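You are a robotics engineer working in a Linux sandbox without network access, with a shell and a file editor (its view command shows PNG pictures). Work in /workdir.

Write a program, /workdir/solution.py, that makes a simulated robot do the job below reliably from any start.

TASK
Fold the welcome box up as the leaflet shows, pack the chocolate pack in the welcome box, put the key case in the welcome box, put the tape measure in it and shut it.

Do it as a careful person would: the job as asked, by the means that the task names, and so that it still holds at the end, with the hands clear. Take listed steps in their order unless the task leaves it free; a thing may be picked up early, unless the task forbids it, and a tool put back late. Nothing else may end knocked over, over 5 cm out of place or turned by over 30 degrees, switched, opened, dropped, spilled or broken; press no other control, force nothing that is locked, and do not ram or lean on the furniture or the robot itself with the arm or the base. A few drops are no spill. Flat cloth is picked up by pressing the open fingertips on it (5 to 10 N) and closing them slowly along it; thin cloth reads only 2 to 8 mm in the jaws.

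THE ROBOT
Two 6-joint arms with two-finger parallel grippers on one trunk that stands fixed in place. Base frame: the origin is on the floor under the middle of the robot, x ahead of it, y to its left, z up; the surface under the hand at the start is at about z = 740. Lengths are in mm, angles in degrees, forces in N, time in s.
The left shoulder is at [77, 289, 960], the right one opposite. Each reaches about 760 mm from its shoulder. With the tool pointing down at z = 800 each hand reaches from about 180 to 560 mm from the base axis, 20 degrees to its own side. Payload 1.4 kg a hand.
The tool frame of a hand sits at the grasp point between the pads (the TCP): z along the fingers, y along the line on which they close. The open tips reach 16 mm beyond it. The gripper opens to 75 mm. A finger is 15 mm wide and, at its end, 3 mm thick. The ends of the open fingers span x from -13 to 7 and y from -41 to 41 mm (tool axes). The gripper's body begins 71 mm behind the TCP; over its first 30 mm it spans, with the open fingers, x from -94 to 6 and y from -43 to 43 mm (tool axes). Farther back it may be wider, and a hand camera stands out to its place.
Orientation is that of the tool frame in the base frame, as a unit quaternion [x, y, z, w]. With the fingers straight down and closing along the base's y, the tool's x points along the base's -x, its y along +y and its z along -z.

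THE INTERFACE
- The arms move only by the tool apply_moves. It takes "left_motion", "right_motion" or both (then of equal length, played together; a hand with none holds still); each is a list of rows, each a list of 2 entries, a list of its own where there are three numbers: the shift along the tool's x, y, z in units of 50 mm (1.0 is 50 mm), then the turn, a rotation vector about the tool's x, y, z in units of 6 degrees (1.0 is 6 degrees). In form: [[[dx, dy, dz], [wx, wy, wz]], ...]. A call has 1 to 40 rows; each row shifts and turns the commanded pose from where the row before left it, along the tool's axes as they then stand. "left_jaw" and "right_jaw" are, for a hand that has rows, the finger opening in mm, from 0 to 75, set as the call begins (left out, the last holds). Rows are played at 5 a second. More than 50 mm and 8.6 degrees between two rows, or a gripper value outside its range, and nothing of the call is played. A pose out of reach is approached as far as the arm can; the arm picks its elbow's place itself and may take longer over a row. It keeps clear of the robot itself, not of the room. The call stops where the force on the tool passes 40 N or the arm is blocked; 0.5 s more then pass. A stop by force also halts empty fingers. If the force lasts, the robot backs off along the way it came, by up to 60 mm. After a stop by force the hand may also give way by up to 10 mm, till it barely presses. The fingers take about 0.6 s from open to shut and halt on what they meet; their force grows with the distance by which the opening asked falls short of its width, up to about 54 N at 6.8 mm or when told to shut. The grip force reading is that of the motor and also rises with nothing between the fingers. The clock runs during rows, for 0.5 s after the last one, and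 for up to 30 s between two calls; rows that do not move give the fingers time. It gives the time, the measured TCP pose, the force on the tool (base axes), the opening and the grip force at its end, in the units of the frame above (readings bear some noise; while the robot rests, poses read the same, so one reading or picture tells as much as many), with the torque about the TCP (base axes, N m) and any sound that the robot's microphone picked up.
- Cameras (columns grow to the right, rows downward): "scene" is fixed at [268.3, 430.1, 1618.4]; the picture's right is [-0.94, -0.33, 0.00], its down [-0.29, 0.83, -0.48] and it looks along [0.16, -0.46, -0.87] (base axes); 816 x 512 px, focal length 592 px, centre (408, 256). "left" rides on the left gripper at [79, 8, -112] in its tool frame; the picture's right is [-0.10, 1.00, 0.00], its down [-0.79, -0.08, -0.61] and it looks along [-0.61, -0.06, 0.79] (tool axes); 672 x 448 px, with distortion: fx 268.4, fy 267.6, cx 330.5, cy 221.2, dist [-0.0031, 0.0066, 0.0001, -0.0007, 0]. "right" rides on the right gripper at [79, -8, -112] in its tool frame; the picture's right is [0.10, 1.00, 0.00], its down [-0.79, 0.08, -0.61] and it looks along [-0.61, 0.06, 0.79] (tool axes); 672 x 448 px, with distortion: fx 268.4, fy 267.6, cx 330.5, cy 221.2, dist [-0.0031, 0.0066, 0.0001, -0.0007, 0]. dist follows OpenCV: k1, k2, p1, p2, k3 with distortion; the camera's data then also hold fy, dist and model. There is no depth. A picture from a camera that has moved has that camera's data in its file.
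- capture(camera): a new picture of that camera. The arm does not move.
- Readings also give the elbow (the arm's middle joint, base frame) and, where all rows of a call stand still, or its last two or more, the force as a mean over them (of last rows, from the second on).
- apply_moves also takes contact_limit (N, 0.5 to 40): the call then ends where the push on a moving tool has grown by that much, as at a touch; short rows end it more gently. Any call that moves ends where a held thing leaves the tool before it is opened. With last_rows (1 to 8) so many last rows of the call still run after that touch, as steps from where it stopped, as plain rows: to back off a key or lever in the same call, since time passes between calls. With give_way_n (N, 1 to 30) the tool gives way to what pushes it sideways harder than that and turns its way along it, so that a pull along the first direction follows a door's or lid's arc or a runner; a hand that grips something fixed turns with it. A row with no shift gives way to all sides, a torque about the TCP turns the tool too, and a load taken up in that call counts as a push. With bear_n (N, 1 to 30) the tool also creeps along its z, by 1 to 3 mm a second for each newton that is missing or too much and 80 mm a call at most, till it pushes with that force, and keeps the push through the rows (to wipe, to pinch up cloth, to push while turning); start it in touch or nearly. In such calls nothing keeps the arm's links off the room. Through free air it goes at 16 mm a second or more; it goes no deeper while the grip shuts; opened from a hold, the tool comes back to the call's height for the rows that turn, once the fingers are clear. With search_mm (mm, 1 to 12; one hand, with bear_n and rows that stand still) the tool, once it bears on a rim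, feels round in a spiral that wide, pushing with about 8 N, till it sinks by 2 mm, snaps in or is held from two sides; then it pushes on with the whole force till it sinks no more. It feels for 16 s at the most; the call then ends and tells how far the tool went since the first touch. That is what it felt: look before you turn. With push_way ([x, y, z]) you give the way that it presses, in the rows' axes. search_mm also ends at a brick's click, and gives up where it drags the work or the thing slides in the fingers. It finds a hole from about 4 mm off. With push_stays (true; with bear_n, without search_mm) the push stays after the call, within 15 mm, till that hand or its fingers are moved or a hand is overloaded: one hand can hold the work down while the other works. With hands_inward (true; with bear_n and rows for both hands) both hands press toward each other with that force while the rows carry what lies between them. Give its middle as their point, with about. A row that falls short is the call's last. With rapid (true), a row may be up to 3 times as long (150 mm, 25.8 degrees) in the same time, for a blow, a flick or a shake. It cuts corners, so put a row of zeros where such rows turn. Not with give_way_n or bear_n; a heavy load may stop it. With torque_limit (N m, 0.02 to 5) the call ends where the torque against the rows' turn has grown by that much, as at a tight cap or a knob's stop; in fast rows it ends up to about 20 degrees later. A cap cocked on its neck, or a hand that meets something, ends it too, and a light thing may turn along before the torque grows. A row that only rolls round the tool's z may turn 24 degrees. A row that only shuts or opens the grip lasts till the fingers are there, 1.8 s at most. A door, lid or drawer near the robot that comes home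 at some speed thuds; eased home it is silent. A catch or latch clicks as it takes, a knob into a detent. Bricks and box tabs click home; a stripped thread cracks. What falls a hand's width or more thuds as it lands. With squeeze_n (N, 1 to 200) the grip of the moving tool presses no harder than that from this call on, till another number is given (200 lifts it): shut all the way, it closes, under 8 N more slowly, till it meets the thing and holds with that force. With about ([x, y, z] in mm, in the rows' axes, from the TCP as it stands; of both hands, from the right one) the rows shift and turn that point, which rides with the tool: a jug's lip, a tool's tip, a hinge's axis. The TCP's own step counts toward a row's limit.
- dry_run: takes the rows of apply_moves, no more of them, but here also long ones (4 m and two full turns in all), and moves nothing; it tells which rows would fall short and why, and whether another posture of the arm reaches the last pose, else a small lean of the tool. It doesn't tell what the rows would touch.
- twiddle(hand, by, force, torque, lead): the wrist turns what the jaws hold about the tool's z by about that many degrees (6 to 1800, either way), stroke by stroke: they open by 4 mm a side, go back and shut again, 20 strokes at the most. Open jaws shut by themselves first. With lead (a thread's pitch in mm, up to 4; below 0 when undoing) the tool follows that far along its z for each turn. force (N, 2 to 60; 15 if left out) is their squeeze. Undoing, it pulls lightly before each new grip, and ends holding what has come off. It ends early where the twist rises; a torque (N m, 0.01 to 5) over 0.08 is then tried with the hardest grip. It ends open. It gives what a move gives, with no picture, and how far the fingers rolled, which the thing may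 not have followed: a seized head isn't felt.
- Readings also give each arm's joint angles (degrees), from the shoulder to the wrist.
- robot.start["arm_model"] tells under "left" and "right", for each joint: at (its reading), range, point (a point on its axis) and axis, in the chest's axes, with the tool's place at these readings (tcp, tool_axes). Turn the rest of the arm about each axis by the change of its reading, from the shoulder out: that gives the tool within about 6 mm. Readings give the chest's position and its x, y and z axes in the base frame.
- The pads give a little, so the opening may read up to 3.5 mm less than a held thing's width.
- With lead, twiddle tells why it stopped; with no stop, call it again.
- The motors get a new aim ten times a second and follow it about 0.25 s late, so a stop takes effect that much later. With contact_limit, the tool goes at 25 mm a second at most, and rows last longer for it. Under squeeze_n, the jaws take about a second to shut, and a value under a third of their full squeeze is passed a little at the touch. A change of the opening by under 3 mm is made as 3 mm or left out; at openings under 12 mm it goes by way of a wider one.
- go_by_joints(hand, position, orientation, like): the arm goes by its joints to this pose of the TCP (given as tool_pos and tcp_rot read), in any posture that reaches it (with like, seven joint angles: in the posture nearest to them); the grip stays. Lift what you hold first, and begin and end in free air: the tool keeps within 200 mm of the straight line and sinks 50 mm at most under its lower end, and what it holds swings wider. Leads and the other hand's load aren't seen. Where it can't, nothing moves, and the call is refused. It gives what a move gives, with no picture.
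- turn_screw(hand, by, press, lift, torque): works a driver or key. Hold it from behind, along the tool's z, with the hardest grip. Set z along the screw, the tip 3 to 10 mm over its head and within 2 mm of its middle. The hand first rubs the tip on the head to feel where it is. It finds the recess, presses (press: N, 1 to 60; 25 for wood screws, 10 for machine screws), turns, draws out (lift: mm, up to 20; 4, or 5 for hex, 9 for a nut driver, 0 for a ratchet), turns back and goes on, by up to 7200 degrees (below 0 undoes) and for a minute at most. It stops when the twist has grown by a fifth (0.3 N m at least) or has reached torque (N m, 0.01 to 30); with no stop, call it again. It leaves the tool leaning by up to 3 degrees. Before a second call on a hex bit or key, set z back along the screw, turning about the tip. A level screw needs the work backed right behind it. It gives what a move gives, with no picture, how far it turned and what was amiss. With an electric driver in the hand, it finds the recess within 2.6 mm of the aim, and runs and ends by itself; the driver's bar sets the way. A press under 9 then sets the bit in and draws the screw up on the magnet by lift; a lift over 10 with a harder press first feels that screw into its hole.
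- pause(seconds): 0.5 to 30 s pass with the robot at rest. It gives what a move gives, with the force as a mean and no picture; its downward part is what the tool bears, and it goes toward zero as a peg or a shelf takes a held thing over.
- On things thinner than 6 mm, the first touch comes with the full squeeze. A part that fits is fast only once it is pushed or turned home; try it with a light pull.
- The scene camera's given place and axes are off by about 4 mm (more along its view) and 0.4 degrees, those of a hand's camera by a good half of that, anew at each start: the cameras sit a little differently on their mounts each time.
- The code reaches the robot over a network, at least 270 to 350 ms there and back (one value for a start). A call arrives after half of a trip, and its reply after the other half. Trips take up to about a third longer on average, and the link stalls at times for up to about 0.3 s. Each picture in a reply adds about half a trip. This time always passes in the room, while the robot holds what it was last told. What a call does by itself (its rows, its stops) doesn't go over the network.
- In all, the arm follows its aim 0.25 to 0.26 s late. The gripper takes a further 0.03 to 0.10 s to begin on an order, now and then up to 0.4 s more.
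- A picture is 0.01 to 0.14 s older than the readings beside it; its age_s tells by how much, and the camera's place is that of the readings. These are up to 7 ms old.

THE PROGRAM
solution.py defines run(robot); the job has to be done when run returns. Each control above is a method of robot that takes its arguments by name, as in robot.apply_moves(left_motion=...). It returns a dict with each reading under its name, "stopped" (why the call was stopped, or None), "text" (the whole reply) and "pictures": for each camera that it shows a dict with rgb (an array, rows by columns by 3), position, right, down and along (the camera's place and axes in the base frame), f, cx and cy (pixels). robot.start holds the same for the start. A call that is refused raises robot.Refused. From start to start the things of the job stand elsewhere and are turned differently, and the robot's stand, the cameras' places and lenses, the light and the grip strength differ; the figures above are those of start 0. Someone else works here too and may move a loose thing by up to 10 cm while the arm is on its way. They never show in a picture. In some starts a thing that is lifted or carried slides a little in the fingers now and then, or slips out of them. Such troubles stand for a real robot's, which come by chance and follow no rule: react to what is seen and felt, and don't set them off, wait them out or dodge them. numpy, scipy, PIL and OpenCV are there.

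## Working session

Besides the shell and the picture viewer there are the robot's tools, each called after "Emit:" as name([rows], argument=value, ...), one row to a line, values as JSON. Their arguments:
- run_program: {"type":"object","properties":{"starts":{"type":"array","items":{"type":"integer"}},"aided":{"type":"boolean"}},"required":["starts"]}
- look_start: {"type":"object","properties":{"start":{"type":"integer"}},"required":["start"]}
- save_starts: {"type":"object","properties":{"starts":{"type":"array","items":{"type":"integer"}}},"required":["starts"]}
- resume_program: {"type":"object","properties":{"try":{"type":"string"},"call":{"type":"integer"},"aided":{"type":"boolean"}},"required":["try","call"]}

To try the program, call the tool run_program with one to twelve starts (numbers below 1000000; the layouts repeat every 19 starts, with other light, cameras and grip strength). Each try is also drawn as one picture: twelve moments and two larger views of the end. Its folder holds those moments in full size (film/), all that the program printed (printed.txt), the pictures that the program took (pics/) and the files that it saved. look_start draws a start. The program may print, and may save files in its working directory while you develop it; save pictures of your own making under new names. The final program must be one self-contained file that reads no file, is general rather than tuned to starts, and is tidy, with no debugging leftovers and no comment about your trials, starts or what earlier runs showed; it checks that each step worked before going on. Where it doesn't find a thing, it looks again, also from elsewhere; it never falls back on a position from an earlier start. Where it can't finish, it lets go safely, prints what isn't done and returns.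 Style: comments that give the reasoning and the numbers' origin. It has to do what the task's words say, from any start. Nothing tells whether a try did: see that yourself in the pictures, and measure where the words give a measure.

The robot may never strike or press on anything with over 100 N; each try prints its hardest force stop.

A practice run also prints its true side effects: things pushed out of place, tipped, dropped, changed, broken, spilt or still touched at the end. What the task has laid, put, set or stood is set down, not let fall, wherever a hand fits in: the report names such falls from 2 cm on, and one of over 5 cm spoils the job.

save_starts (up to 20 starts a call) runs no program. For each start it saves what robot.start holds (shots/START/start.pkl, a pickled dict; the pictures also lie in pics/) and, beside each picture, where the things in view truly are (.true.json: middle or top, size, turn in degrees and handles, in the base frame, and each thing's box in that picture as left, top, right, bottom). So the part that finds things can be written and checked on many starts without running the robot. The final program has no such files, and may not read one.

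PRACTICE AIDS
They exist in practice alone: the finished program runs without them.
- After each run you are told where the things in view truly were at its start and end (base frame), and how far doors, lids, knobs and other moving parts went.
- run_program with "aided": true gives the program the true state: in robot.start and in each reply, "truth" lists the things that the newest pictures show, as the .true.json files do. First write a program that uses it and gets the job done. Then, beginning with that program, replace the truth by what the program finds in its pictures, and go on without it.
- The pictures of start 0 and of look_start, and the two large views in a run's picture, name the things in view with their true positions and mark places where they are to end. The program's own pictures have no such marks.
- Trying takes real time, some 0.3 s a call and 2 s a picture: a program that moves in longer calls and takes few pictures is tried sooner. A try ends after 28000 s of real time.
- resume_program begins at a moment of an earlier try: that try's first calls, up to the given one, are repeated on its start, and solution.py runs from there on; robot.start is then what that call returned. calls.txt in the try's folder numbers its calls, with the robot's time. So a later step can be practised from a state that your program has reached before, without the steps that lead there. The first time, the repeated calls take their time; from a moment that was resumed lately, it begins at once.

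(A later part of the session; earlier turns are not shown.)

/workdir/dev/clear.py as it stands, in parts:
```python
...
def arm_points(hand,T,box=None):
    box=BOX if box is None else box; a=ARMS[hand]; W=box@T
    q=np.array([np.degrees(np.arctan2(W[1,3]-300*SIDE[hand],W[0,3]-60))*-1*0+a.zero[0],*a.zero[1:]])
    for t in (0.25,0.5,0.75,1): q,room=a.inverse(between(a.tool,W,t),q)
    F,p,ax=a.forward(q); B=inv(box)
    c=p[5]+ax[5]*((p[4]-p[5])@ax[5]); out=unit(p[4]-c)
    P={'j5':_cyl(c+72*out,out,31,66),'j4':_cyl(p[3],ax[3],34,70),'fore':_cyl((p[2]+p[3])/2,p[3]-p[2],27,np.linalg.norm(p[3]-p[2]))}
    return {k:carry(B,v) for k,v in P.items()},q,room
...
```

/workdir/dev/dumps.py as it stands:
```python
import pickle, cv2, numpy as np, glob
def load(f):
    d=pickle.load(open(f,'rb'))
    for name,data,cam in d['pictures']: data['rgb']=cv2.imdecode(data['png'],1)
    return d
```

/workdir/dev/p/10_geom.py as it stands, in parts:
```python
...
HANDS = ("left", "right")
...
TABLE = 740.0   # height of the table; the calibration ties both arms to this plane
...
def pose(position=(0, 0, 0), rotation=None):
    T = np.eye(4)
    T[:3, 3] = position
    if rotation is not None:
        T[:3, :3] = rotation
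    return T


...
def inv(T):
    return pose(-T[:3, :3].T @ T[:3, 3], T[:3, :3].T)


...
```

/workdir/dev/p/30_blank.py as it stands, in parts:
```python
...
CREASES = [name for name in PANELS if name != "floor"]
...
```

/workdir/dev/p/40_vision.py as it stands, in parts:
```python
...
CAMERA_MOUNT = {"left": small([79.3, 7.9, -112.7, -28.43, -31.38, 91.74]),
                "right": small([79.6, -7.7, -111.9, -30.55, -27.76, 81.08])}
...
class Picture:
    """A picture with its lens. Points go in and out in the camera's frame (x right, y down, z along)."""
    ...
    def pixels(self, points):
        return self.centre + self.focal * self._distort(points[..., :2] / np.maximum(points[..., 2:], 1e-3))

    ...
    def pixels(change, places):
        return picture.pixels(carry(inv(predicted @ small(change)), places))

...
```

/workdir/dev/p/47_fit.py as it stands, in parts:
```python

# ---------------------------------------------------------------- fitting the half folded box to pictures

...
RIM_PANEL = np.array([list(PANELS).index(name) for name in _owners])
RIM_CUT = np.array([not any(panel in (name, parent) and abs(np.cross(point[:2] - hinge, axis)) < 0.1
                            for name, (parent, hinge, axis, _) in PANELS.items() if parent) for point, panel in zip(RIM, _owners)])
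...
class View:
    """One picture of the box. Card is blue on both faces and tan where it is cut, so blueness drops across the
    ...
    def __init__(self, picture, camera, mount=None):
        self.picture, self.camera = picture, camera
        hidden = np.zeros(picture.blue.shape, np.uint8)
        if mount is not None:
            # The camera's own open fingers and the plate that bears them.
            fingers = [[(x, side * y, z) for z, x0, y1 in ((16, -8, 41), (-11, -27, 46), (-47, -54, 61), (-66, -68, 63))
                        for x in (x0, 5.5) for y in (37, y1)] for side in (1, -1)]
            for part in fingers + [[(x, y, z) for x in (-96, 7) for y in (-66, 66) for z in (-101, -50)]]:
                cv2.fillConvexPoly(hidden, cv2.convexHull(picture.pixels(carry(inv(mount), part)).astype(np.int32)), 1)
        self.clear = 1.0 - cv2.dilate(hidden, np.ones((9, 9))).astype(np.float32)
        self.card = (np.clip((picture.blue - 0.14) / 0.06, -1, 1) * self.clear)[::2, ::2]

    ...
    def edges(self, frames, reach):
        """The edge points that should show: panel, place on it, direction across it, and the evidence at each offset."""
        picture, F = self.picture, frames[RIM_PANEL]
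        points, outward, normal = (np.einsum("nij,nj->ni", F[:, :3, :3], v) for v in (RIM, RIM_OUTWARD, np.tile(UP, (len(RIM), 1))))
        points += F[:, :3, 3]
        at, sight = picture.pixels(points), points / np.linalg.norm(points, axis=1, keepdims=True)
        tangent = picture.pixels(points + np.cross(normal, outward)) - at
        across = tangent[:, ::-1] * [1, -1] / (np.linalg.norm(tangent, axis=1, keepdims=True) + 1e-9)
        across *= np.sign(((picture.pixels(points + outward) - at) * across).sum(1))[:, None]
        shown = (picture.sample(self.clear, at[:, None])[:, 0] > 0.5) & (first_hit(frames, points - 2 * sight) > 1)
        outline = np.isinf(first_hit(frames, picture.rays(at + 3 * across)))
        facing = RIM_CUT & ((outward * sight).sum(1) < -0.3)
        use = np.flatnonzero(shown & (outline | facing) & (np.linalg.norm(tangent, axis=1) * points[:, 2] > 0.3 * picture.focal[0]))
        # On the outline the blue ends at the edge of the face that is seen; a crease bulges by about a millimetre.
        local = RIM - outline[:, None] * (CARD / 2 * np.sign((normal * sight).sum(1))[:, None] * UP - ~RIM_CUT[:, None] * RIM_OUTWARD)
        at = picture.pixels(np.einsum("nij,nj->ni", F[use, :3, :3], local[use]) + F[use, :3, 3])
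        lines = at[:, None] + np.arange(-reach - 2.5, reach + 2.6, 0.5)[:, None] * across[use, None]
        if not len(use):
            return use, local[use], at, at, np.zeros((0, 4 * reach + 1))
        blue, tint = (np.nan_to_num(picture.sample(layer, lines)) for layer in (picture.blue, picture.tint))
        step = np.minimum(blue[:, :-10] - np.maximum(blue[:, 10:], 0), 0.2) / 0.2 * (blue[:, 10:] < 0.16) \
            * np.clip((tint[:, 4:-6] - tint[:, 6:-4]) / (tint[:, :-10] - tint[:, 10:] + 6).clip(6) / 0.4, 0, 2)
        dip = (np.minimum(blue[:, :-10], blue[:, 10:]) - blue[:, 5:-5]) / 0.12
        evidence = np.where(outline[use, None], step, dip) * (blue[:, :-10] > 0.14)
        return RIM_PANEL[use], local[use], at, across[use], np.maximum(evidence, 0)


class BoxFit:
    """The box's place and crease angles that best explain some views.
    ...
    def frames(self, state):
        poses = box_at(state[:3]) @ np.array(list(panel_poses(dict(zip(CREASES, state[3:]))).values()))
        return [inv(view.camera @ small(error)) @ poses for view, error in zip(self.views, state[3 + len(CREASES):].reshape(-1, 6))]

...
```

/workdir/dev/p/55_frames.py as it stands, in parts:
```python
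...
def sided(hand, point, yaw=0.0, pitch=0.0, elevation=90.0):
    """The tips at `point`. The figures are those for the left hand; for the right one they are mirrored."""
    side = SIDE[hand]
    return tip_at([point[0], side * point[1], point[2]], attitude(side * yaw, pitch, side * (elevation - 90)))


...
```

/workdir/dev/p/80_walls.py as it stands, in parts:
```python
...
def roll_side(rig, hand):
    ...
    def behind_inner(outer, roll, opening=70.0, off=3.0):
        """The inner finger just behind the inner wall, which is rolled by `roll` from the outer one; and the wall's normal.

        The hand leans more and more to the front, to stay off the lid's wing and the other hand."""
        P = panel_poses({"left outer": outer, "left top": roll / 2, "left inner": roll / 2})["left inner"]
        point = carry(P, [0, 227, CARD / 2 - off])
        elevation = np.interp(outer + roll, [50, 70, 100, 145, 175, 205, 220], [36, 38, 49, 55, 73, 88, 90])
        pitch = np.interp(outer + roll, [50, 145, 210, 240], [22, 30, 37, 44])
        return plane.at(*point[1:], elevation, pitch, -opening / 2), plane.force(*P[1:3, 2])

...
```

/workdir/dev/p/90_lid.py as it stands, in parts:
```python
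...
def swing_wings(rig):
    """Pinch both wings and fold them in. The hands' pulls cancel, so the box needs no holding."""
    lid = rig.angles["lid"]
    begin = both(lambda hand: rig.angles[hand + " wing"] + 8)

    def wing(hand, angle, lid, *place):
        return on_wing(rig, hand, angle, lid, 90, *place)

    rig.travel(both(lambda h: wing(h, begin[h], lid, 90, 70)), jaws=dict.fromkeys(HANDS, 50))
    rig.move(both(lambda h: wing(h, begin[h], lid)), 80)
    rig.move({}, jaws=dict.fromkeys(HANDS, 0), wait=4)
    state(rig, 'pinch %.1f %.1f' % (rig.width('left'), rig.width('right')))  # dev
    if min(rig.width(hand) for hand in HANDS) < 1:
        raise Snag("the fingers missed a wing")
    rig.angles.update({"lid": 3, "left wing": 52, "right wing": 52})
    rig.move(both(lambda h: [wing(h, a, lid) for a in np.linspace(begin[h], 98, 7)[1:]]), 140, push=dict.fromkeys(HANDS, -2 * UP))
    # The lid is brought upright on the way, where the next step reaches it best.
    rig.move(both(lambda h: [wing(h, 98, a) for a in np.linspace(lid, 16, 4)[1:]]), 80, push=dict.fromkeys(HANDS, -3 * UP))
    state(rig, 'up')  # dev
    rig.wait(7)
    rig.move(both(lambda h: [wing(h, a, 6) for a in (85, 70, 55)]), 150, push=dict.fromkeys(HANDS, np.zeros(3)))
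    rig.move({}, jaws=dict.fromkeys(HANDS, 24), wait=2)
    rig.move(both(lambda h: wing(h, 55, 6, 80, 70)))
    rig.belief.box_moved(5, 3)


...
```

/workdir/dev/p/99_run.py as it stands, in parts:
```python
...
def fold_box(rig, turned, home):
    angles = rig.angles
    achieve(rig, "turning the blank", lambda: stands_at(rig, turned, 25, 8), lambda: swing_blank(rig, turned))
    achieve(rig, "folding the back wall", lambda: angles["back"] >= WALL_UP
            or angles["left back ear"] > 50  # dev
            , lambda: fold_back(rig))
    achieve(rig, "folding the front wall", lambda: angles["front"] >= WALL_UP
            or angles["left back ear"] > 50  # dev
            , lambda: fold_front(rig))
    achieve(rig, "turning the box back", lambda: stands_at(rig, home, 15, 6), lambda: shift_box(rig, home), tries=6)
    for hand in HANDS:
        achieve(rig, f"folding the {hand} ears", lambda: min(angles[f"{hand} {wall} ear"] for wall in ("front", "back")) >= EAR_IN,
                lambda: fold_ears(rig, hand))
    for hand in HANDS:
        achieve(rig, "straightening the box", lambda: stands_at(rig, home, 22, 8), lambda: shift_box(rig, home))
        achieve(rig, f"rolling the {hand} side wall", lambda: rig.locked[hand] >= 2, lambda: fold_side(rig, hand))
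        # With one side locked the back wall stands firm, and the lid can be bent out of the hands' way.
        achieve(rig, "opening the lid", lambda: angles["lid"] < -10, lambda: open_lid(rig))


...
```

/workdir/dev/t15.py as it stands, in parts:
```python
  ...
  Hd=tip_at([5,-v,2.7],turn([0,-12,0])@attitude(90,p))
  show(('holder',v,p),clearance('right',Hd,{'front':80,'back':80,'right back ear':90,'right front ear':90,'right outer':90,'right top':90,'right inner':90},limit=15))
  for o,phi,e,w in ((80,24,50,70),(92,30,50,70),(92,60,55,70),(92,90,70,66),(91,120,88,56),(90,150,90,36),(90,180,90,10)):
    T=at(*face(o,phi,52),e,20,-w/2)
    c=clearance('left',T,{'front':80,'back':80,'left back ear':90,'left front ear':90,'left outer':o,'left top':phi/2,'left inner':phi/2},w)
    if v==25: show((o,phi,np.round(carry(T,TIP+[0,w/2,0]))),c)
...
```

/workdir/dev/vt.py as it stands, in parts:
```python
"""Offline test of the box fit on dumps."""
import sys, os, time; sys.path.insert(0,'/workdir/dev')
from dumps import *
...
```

View /tmp/a.png

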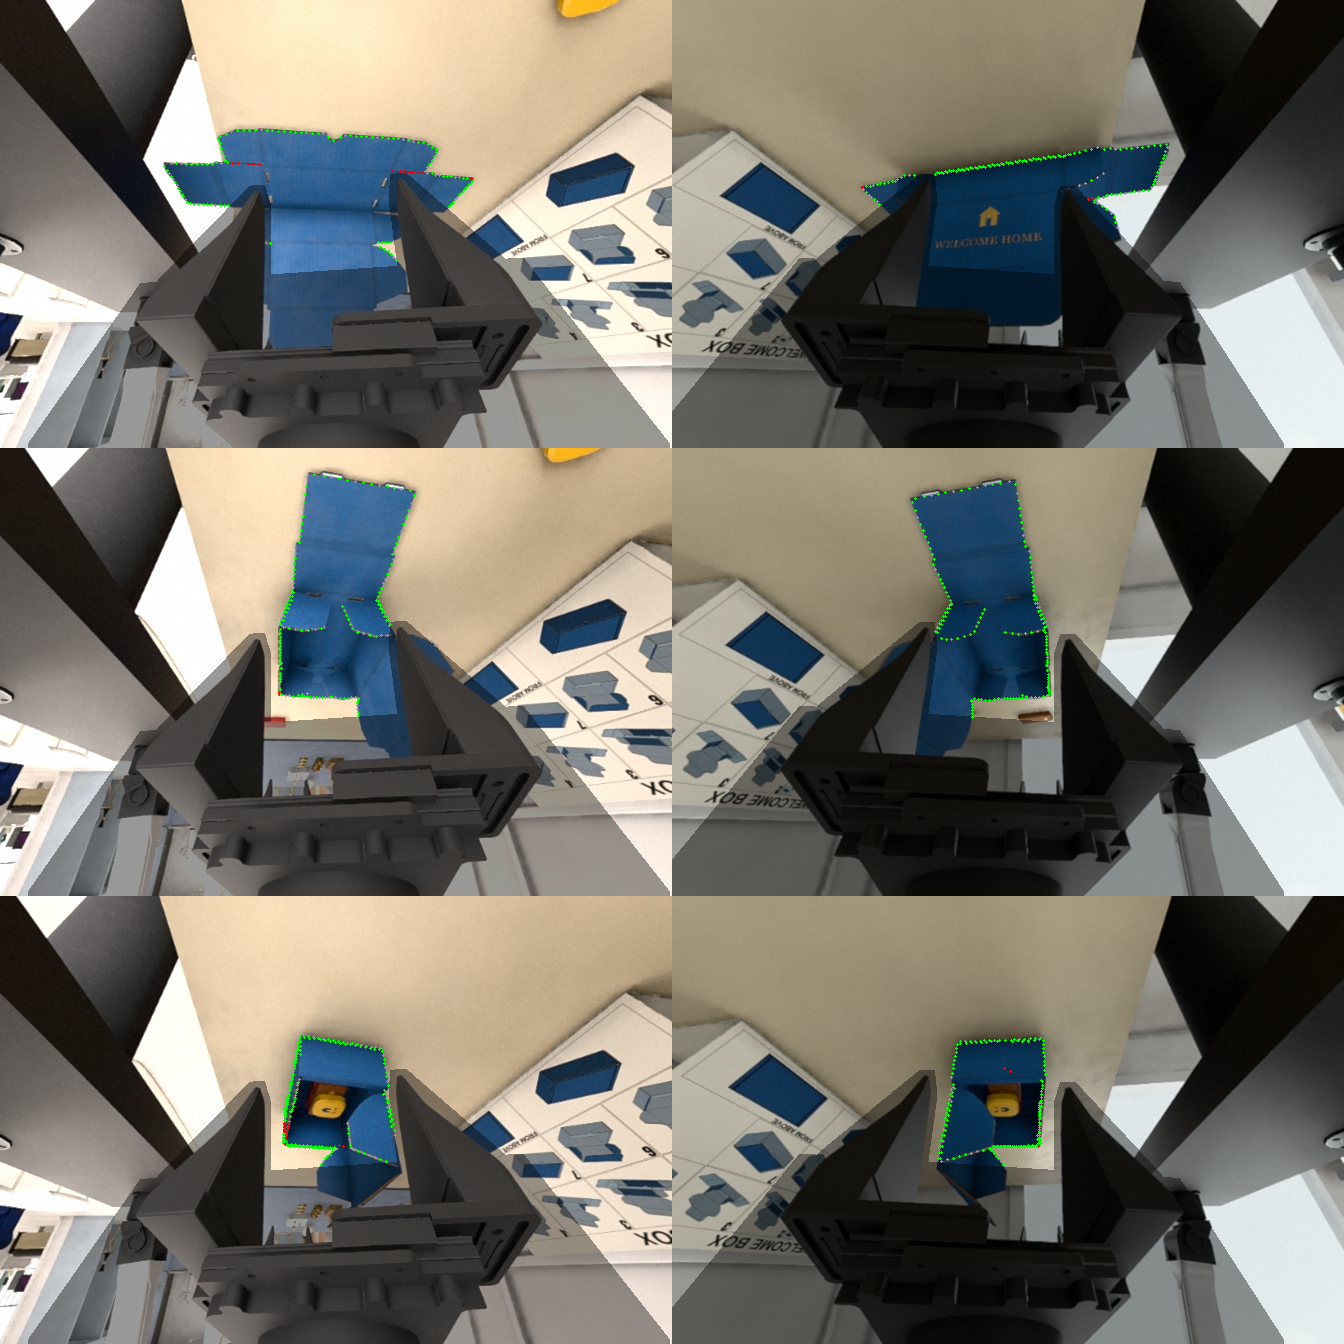

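```bash
cd /workdir; sed -i 's/for z in (-101, -50)\]\]/for z in (-101, -62)]]/; s/abs(np.cross(point\[:2\] - hinge, axis)) < 0.1/abs((point[:2] - hinge) @ axis[::-1]) < 0.1/' dev/p/47_fit.py; cat > /tmp/l1.py <<'E'
import sys; sys.path.insert(0,'/workdir/dev')
from vt import *
import clear
d=load('runs/060_start2/d386_box.pkl')
walls={'back':84,'front':85,'lid':-4}; ears={**walls,**{f'{h} {w} ear':88 for h in HANDS for w in('front','back')}}
lock={**ears,'back':89,'front':89,'lid':-20,**{f'{h} {w}':90 for h in HANDS for w in('outer','top','inner')}}
S={'turnedB':(-90,{'back':84,'lid':-4},['back','lid','left back ear']),'turnedF':(-90,walls,['back','front','left front ear','right front ear']),'ears':(0,ears,['back','front','lid','left back ear','left front ear','left wing']),
 'lock':(0,lock,['lid','tuck','left wing']),'w55':(0,{**lock,'lid':3,'left wing':55,'right wing':55},['lid','left wing']),
 'w88':(0,{**lock,'lid':8,'left wing':88,'right wing':88},['lid','tuck','left wing']),'t55':(0,{**lock,'lid':-2,'tuck':55,'left wing':88,'right wing':88},['lid','tuck','left wing']),
 'shut':(0,{**lock,'lid':90,'tuck':90,'left wing':88,'right wing':88},['lid'])}
for cand in (((-40,250,195),-75,22),((-40,250,240),-70,34),((-40,250,240),-70,40),((-70,230,240),-60,36),((-100,210,250),-50,34),((-100,210,230),-50,42),((0,250,250),-78,38)):
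    print(cand, clear.arm_points('left',sided('left',*cand))[1:])
    views=[View(Picture(n,data),pose([400,0,TABLE])@sided(n,*cand)@CAMERA_MOUNT[n],CAMERA_MOUNT[n]) for n,data,_ in d['pictures']]
    out=''
    for k,(yaw,a,names) in S.items():
        sp=np.array([0.3 if a.get('left top') and c.split()[-1] in('front','back','ear','outer','top','inner') else 20 for c in CREASES])
        fit=BoxFit(views,np.r_[400,0,yaw,[a.get(c,0) for c in CREASES]],np.r_[10,10,5,sp]); fit.spread[19:]/=10
        E=[v.edges(F,2) for v,F in zip(views,fit.frames(fit.state))]
        m=lambda s:np.concatenate([(v.picture.pixels(np.einsum("nij,nj->ni",F[p,:3,:3],l)+F[p,:3,3])*ac).sum(1) for v,F,(p,l,_,ac,_) in zip(views,fit.frames(s),E)])
        J=np.stack([m(fit.state+.01*e)-m(fit.state) for e in np.eye(31)],1)/.01
        sd=np.sqrt(np.diag(np.linalg.inv(J.T@J+np.diag(fit.spread**-2.))))
        out+=' %s %s'%(k,np.r_[sd[:2].max(),[sd[3+CREASES.index(n)] for n in names]])
    print('  ',out)
E
python3 /tmp/l1.py
```

```text
((-40, 250, 195), -75, 22) (array([  4.5,   2.9, 107.8,  61.6,  69.3, -69.1]), np.float64(26.366633786533384))
    turnedB [0.3 1.  5.6 1.7] turnedF [0.4 1.  0.4 1.9 1.1] ears [0.3 0.4 0.2 1.9 1.3 1.4 2.1] lock [ 0.3  1.8 20.   2. ] w55 [0.2 0.4 0.5] w88 [0.2 0.4 2.2 1.2] t55 [0.2 0.4 0.8 1.3] shut [0.3 0.3]
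((-40, 250, 240), -70, 34) (array([ -2.4,  -2. , 104.9,  65.6,  57.8, -69.1]), np.float64(22.4170032649199))
    turnedB [0.2 0.6 1.  1.2] turnedF [0.2 0.6 0.3 1.4 1. ] ears [0.3 0.3 0.2 0.5 1.  1.4 0.5] lock [0.2 0.5 1.6 0.6] w55 [0.2 0.4 0.5] w88 [0.2 0.4 0.5 1.2] t55 [0.2 0.4 0.3 1.1] shut [0.3 0.3]
((-40, 250, 240), -70, 40) (array([ -6. ,  -3.1, 107.7,  63.9,  51.4, -72. ]), np.float64(24.092202054607633))
    turnedB [0.2 0.5 0.9 1.1] turnedF [0.2 0.5 0.3 1.3 1. ] ears [0.3 0.3 0.2 0.5 1.  1.4 0.5] lock [0.2 0.5 1.4 0.6] w55 [0.2 0.4 0.5] w88 [0.2 0.4 0.6 1.3] t55 [0.2 0.4 0.4 1. ] shut [0.2 0.3]
((-70, 230, 240), -60, 36) (array([  1.9, -14.1, 116.6,  56.5,  60.1, -52.4]), np.float64(31.459913025304928))
    turnedB [0.2 0.5 0.9 1.1] turnedF [0.2 0.5 0.3 1.4 0.8] ears [0.2 0.4 0.2 0.6 0.8 1.3 0.6] lock [0.2 0.5 1.7 0.7] w55 [0.2 0.4 0.5] w88 [0.2 0.4 0.6 0.8] t55 [0.2 0.4 0.4 0.7] shut [0.2 0.3]
((-100, 210, 250), -50, 34) (array([ 11.4, -23.1, 120.5,  54.8,  69.6, -33.5]), np.float64(33.226321212987145))
    turnedB [0.2 0.5 0.8 1. ] turnedF [0.2 0.5 0.3 1.3 0.7] ears [0.2 0.4 0.2 0.6 0.6 1.2 0.7] lock [0.2 0.6 1.9 0.8] w55 [0.2 0.4 0.4] w88 [0.2 0.4 0.7 0.7] t55 [0.2 0.4 0.4 0.6] shut [0.2 0.3]
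((-100, 210, 230), -50, 42) (array([  6.7, -29.2, 131.7,  44.3,  62.7, -35. ]), np.float64(43.323139126017594))
    turnedB [0.2 0.5 0.8 1. ] turnedF [0.2 0.5 0.3 1.3 0.9] ears [0.2 0.4 0.2 0.6 0.6 1.4 0.7] lock [0.2 0.6 1.6 0.7] w55 [0.2 0.4 0.4] w88 [0.2 0.4 0.7 0.7] t55 [0.2 0.4 0.4 0.6] shut [0.2 0.3]
((0, 250, 250), -78, 38) (array([ -4.6,   9.9,  90.7,  73.6,  52.4, -80.6]), np.float64(14.397987376566235))
    turnedB [0.2 0.5 0.9 1.1] turnedF [0.2 0.5 0.3 1.1 1. ] ears [0.3 0.3 0.2 0.5 1.3 1.3 0.5] lock [0.2 0.4 1.  0.5] w55 [0.2 0.4 0.6] w88 [0.2 0.3 0.6 1.3] t55 [0.2 0.3 0.4 1.3] shut [0.2 0.3]
```

```bash
cd /workdir; ls; ls dev dev/p; wc -l dev/p/* dev/*.py; cat dev/build.sh
```

```text
__pycache__
dev
pics
runs
shots
solution.py
start0
dev:
arc.py
build.sh
clear.py
dbg.py
dry.py
dumps.py
e1.py
e10.py
e11.py
e12.py
e13.py
e14.py
e15.py
e16.py
e17.py
e18.py
e19.py
e2.py
e20.py
e21.py
e22.py
e23.py
e24.py
e25.py
e26.py
e27.py
e3.py
e4.py
e5.py
e6.py
e7.py
e8.py
e9.py
kin.py
last.sh
lib0.py
lid.sh
lidh.py
mont.py
p
p_old
rect.py
stub.py
t1.py
t10.py
t11.py
t12.py
t13.py
t14.py
t15.py
t2.py
t3.py
t4.py
t5.py
t6.py
t7.py
t8.py
t9.py
vis0.py
vt.py

dev/p:
10_geom.py
20_arm.py
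30_blank.py
40_vision.py
45_fingers.py
47_fit.py
50_rig.py
55_frames.py
60_survey.py
70_slide.py
75_across.py
80_walls.py
85_items.py
90_lid.py
99_run.py
    94 dev/p/10_geom.py
   116 dev/p/20_arm.py
    76 dev/p/30_blank.py
   126 dev/p/40_vision.py
    29 dev/p/45_fingers.py
   155 dev/p/47_fit.py
   281 dev/p/50_rig.py
    67 dev/p/55_frames.py
    48 dev/p/60_survey.py
    80 dev/p/70_slide.py
   114 dev/p/75_across.py
   257 dev/p/80_walls.py
   188 dev/p/85_items.py
   161 dev/p/90_lid.py
    94 dev/p/99_run.py
    63 dev/arc.py
    64 dev/clear.py
    63 dev/dbg.py
    67 dev/dry.py
     5 dev/dumps.py
    19 dev/e1.py
    16 dev/e10.py
    46 dev/e11.py
    39 dev/e12.py
    42 dev/e13.py
    48 dev/e14.py
    66 dev/e15.py
    73 dev/e16.py
    81 dev/e17.py
    77 dev/e18.py
    81 dev/e19.py
    19 dev/e2.py
   107 dev/e20.py
   104 dev/e21.py
   109 dev/e22.py
   104 dev/e23.py
    92 dev/e24.py
    90 dev/e25.py
    93 dev/e26.py
    97 dev/e27.py
    28 dev/e3.py
     9 dev/e4.py
    25 dev/e5.py
    16 dev/e6.py
     6 dev/e7.py
    17 dev/e8.py
    28 dev/e9.py
    26 dev/kin.py
    35 dev/lib0.py
     7 dev/lidh.py
    12 dev/mont.py
    21 dev/rect.py
    50 dev/stub.py
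    12 dev/t1.py
    11 dev/t10.py
    10 dev/t11.py
    30 dev/t12.py
    16 dev/t13.py
    16 dev/t14.py
    15 dev/t15.py
    10 dev/t2.py
    19 dev/t3.py
    17 dev/t4.py
    23 dev/t5.py
    18 dev/t6.py
     7 dev/t7.py
    20 dev/t8.py
    12 dev/t9.py
    42 dev/vis0.py
    34 dev/vt.py
  4143 total
#!/bin/bash
# build.sh experiment.py [checkpoint.pkl]
cd /workdir
cat dev/p/*.py dev/dbg.py $1 > solution.py
if [ -n "$2" ]; then echo "CKPT='$(base64 -w0 $2)'" >> solution.py; python3 -c "import pickle;print('resume at call',pickle.load(open('$2','rb'))['n'])"; fi
python3 -m py_compile solution.py
```

```bash
cd /workdir; cat dev/p/10_geom* dev/p/20_arm* dev/p/30_blank*
```

```text
import re

import cv2
import numpy as np
from scipy import ndimage
from scipy.optimize import least_squares
from scipy.spatial.transform import Rotation

HANDS = ("left", "right")
SIDE = {"left": 1, "right": -1}
OTHER = {"left": "right", "right": "left"}
TABLE = 740.0   # height of the table; the calibration ties both arms to this plane
CARD = 2.7      # thickness of the card
TIP = np.array([-0.5, 0.0, 15.5])   # the middle of the shut fingertips' end, in the tool frame
UP = np.array([0.0, 0.0, 1.0])


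class Snag(Exception):
    """A step went wrong; the hands back off, look and try again."""


class GiveUp(Exception):
    """A step could not be done in several tries."""


# ---------------------------------------------------------------- poses as 4 x 4 matrices

def pose(position=(0, 0, 0), rotation=None):
    T = np.eye(4)
    T[:3, 3] = position
    if rotation is not None:
        T[:3, :3] = rotation
    return T


def turn(vector):
    """The rotation matrix of a rotation vector in degrees."""
    v = np.radians(np.asarray(vector, float))
    angle = np.sqrt(v @ v)
    if angle < 1e-12:
        return np.eye(3)
    x, y, z = v / angle
    K = np.array([[0, -z, y], [z, 0, -x], [-y, x, 0]])
    return np.eye(3) + np.sin(angle) * K + (1 - np.cos(angle)) * K @ K


def turn_of(R):
    """The rotation vector, in degrees, of a rotation matrix."""
    return np.degrees(cv2.Rodrigues(np.ascontiguousarray(R))[0].ravel()) if np.trace(R) < 2.9 else \
        np.degrees(np.array([R[2, 1] - R[1, 2], R[0, 2] - R[2, 0], R[1, 0] - R[0, 1]]) * (9 - np.trace(R)) / 12)


def inv(T):
    return pose(-T[:3, :3].T @ T[:3, 3], T[:3, :3].T)


def carry(T, points):
    return np.asarray(points, float) @ T[:3, :3].T + T[:3, 3]


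def small(six):
    """A pose from three shifts and a rotation vector."""
    return pose(six[:3], turn(six[3:]))


def gap(A, B):
    """B as seen from A, as three shifts and a rotation vector."""
    D = inv(A) @ B
    return np.r_[D[:3, 3], turn_of(D[:3, :3])]


def between(A, B, t):
    return A @ small(t * gap(A, B))


def unit(v):
    v = np.asarray(v, float)
    return v / np.linalg.norm(v)


def sind(angle):
    return np.sin(np.radians(angle))


def cosd(angle):
    return np.cos(np.radians(angle))


DOWN = np.diag([-1.0, 1.0, -1.0])


def attitude(yaw=0.0, pitch=0.0, roll=0.0):
    """A hand that faces `yaw`, its fingers swung from straight down by `pitch` to its front and `roll` to its left."""
    return turn([0, 0, yaw]) @ turn([roll, 0, 0]) @ turn([0, -pitch, 0]) @ DOWN


# ---------------------------------------------------------------- the arms and their hidden errors

JOINTS = [0, 1, 3, 4, 5, 6]     # the third of the seven listed joints is a fixed dummy
# What a joint lags behind its aim through friction (degrees), as measured in free moves.
JOINT_LAG = np.array([0.08, 0.40, 0.40, 0.28, 0.24, 0.22])
# How far a joint gives per N m (degrees); the readings' torque against the lag shows 80 and 10 N m per radian.
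JOINT_GIVE = np.degrees(1 / np.array([80, 80, 80, 10, 10, 10]))
# Spread of an arm's hidden errors: joint zeros, mount of the arm, mount of the hand, sag per N m.
ARM_SPREAD = np.r_[[1.2, 2.5, 2.5, 2.5, 1.5, 2.5], [5] * 3, [0.7] * 3, [2] * 3, [0.5] * 3, [0.01, 0.15, 0.2, 0.6, 0.6, 0.6]]
ARM_STATES = len(ARM_SPREAD)


class Arm:
    """Kinematics of one arm. `errors` turn what the motors read into where the hand truly is."""

    def __init__(self, model, chest):
        self.zero = np.array(model["at"])[JOINTS]
        self.limits = np.array(model["range"])[JOINTS]
        self.points = carry(chest, np.array(model["point"])[JOINTS])
        self.axes = np.array([unit(chest[:3, :3] @ a) for a in np.array(model["axis"])[JOINTS]])
        self.tool = chest @ pose(model["tcp"], Rotation.from_matrix(np.array(model["tool_axes"]).T).as_matrix())

    def forward(self, q):
        """The tool's pose and each joint's point and axis."""
        R, t, points, axes = np.eye(3), np.zeros(3), [], []
        for point, axis, angle in zip(self.points, self.axes, q - self.zero):
            points.append(R @ point + t)
            axes.append(R @ axis)
            step = turn(axis * angle)
            t, R = t + R @ (point - step @ point), R @ step
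        return pose(t, R) @ self.tool, np.array(points), np.array(axes)

    def inverse(self, T, q):
        """Joint angles for a pose, starting from q, and their distance from the nearest stop (below 0: out of reach)."""
        q = np.array(q, float)
        for _ in range(40):
            now, points, axes = self.forward(q)
            miss = np.r_[T[:3, 3] - now[:3, 3], 200 * np.radians(turn_of(T[:3, :3] @ now[:3, :3].T))]
            if miss @ miss < 4e-4:
                return q, min((q - self.limits[:, 0]).min(), (self.limits[:, 1] - q).min())
            J = np.vstack([np.cross(axes, now[:3, 3] - points).T, 200 * axes.T])
            step = np.degrees(np.linalg.solve(J.T @ J + 4 * np.eye(6), J.T @ miss))
            q += step * min(1, 20 / abs(step).max())
            q[5] = (q[5] + 180) % 360 - 180
        return q, -99.0

    def giving(self, q):
        """How far the command must lead each joint (degrees) per newton that the fingertips push along x, y and z."""
        T, points, axes = self.forward(q)
        return JOINT_GIVE[:, None] * np.cross(axes, carry(T, TIP) - points) / 1000

    def weight(self, q):
        """Rough torque of the arm's own weight at each joint (N m), from guessed link masses."""
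        T, p, axes = self.forward(q)
        masses = np.array([0, 1.4, 1.0, 0.45, 0.4, 0.7])
        middles = np.array([p[0], (p[1] + p[2]) / 2, (p[2] + p[3]) / 2, p[4], p[5], 0.8 * p[5] + 0.2 * T[:3, 3]])
        levers = np.array([masses[i:] @ (middles[i:] - p[i]) for i in range(6)])
        return (np.cross(levers, [0, 0, -9.81e-3]) * axes).sum(1)

    def mount(self, errors):
        return pose(self.points[0]) @ small(errors[6:12]) @ pose(-self.points[0])

    def true_pose(self, q, errors, weight=None):
        weight = self.weight(q) if weight is None else weight
        return self.mount(errors) @ self.forward(q + errors[:6] + errors[18:] * weight)[0] @ small(errors[12:18])

    def aim(self, T, q, errors):
        """The motor angles that truly bring the hand to T, and their distance from the stops."""
        bent, reach = self.inverse(inv(self.mount(errors)) @ T @ inv(small(errors[12:18])), q + errors[:6])
        q = bent - errors[:6]
        q = q - errors[18:] * self.weight(q)
        return q, -99.0 if reach == -99.0 else min((q - self.limits[:, 0]).min(), (self.limits[:, 1] - q).min())


class Belief:
    """A Kalman filter over both arms' hidden errors, the scene camera's error and the box's place."""

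    PART = {"left": slice(0, ARM_STATES), "right": slice(ARM_STATES, 2 * ARM_STATES),
            "scene": slice(2 * ARM_STATES, 2 * ARM_STATES + 6), "box": slice(2 * ARM_STATES + 6, 2 * ARM_STATES + 9)}

    def __init__(self):
        spread = np.r_[ARM_SPREAD, ARM_SPREAD, [4, 4, 6, 0.4, 0.4, 0.4], [30, 30, 10]]
        self.mean = np.zeros(len(spread))
        self.cov = np.diag(spread ** 2)

    def box(self, mean=None):
        """The box's frame: origin on the table under the middle of its floor, x to its back wall, y to its left."""
        x, y, yaw = (self.mean if mean is None else mean)[self.PART["box"]]
        return pose([x, y, TABLE], turn([0, 0, yaw]))

    def box_moved(self, shift, angle, to=None):
        """Forget the box's place by so many mm and degrees; `to` is where it is thought to be now."""
        part = self.PART["box"]
        self.cov[part, part] += np.diag([shift, shift, angle]) ** 2.0
        if to is not None:
            self.mean[part] = to

    def linear(self, predict, parts):
        """A predicted pose and how it changes with the states of the named parts."""
        T = predict(self.mean)
        H = np.zeros((6, len(self.mean)))
        for part in parts:
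            for i in range(self.PART[part].start, self.PART[part].stop):
                nudged = self.mean.copy()
                nudged[i] += 0.05
                H[:, i] = gap(T, predict(nudged)) / 0.05
        return T, H

    def learn(self, H, prior, change, posterior):
        """Take over a fit that moved a predicted pose by `change` and shrank its covariance to `posterior`."""
        gain = self.cov @ H.T @ np.linalg.inv(prior)
        self.mean = self.mean + gain @ change
        self.cov = self.cov - gain @ (prior - posterior) @ gain.T
        self.cov = (self.cov + self.cov.T) / 2


# ---------------------------------------------------------------- the box's panels

# Each panel of the blank: its parent, a point and the direction of its crease (turning about it folds the panel up),
# and its outline, all in the box's frame with the blank flat. Measured from rectified pictures and fitted to 0.3 mm.
# An outline point marked True begins a cut edge that shows against the table.
def _left_panels():
    return {
        "front ear": ("front", (0, 100), (1, 0), [(-62.5, 100, False), (-62.5, 154.7, True), (-110, 154.7, True),
                                                  (-122.7, 131, True), (-125.9, 100, False)]),
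        "back ear": ("back", (0, 100), (1, 0), [(125.9, 100, True), (122.7, 131, True), (110, 154.7, True),
                                                (62.5, 154.7, False), (62.5, 100, False)]),
        "outer": ("floor", (0, 103), (1, 0), [(60, 103, False), (60, 157, True), (60, 172.5, False), (-60, 172.5, True),
                                              (-60, 157, False), (-60, 103, False)]),
        "top": ("outer", (0, 172.5), (1, 0), [(56, 172.5, False), (56, 179.2, False), (-56, 179.2, False),
                                              (-56, 172.5, False)]),
        "inner": ("top", (0, 179.2), (1, 0), [(55.6, 179.2, True), (53, 245.5, True), (42, 245.5, False), (20, 245.5, True),
                                              (-20, 245.5, False), (-42, 245.5, True), (-53, 245.5, True),
                                              (-55.6, 179.2, False)]),
        "wing": ("lid", (0, 92.5), (1, 0), [(235.3, 92.5, True), (214.4, 152.1, True), (177.4, 152.1, True),
                                            (166, 143.4, True), (155, 134.6, True), (140.2, 119, True), (132.5, 104, False),
                                            (131, 92.5, False)]),
    }


PANELS = {
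    "floor": (None, None, None, [(59.3, -103, False), (59.3, 103, False), (-59.3, 103, False), (-59.3, -103, False)]),
    "front": ("floor", (-59.3, 0), (0, 1), [(-59.3, -100, False), (-59.3, 100, False), (-127.5, 100, True), (-127.5, 11, False),
                                            (-118, 5, False), (-118, -5, False), (-127.5, -11, True), (-127.5, -100, False)]),
    "back": ("floor", (59.3, 0), (0, -1), [(127.8, -100, False), (127.8, 100, False), (59.3, 100, False), (59.3, -100, False)]),
    "lid": ("back", (127.8, 0), (0, -1), [(241.5, -92.5, False), (241.5, 92.5, False), (127.8, 92.5, False),
                                          (127.8, -92.5, False)]),
    "tuck": ("lid", (241.5, 0), (0, -1), [(241.5, -87.6, True), (282.4, -87.6, True), (291, -86, True), (298, -81.4, True),
                                          (302.7, -74.4, True), (304.5, -66, True), (304.5, 66, True), (302.7, 74.4, True),
                                          (298, 81.4, True), (291, 86, True), (282.4, 87.6, True), (241.5, 87.6, False)]),
}
for _name, (_parent, _point, _axis, _line) in _left_panels().items():
    _own = _parent in ("outer", "top")
    PANELS["left " + _name] = ("left " * _own + _parent, _point, _axis, _line)
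    # Mirrored and run through backwards, so that every outline goes anticlockwise.
    PANELS["right " + _name] = ("right " * _own + _parent, (0, -_point[1]), (-1, 0),
                                [(x, -y, _line[i - 1][2]) for i, (x, y, _) in reversed(list(enumerate(_line)))])
CREASES = [name for name in PANELS if name != "floor"]
HALF_DEPTH, HALF_WIDTH, WALL = 59.3, 103.0, 68.5     # from the floor's middle to its creases; the walls' height
LID, TUCK = 113.7, 63.0                              # from crease to crease or end
SIDE_FLAP = 142.5                                    # outer wall, top and inner wall together


def panel_poses(angles):
    """Where each panel lies in the box's frame when the creases stand at `angles` (degrees, 0 if not named)."""
    poses = {}
    for name, (parent, point, axis, _) in PANELS.items():
        if parent is None:
            poses[name] = np.eye(4)
        else:
            hinge = np.array([*point, CARD / 2])
            R = turn(np.array([*axis, 0.0]) * angles.get(name, 0.0))
            poses[name] = poses[parent] @ pose(hinge - R @ hinge, R)
    return poses


def edge_points(names, step=5.0, every=False):
    """Points on the panels' cut edges (on all edges with `every`), the outward direction at each and its panel."""
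    points, outward, owners = [], [], []
    for name in names:
        line = PANELS[name][3]
        for a, b in zip(line, line[1:] + line[:1]):
            if a[2] or every:
                along = np.array([b[0] - a[0], b[1] - a[1], 0.0])
                count = max(1, int(np.linalg.norm(along) / step))
                for t in (np.arange(count) + 0.5) / count:
                    points.append(np.array([a[0], a[1], CARD]) + t * along)
                    outward.append(unit([along[1], -along[0], 0]))
                    owners.append(name)
    return np.array(points), np.array(outward), np.array(owners)
```

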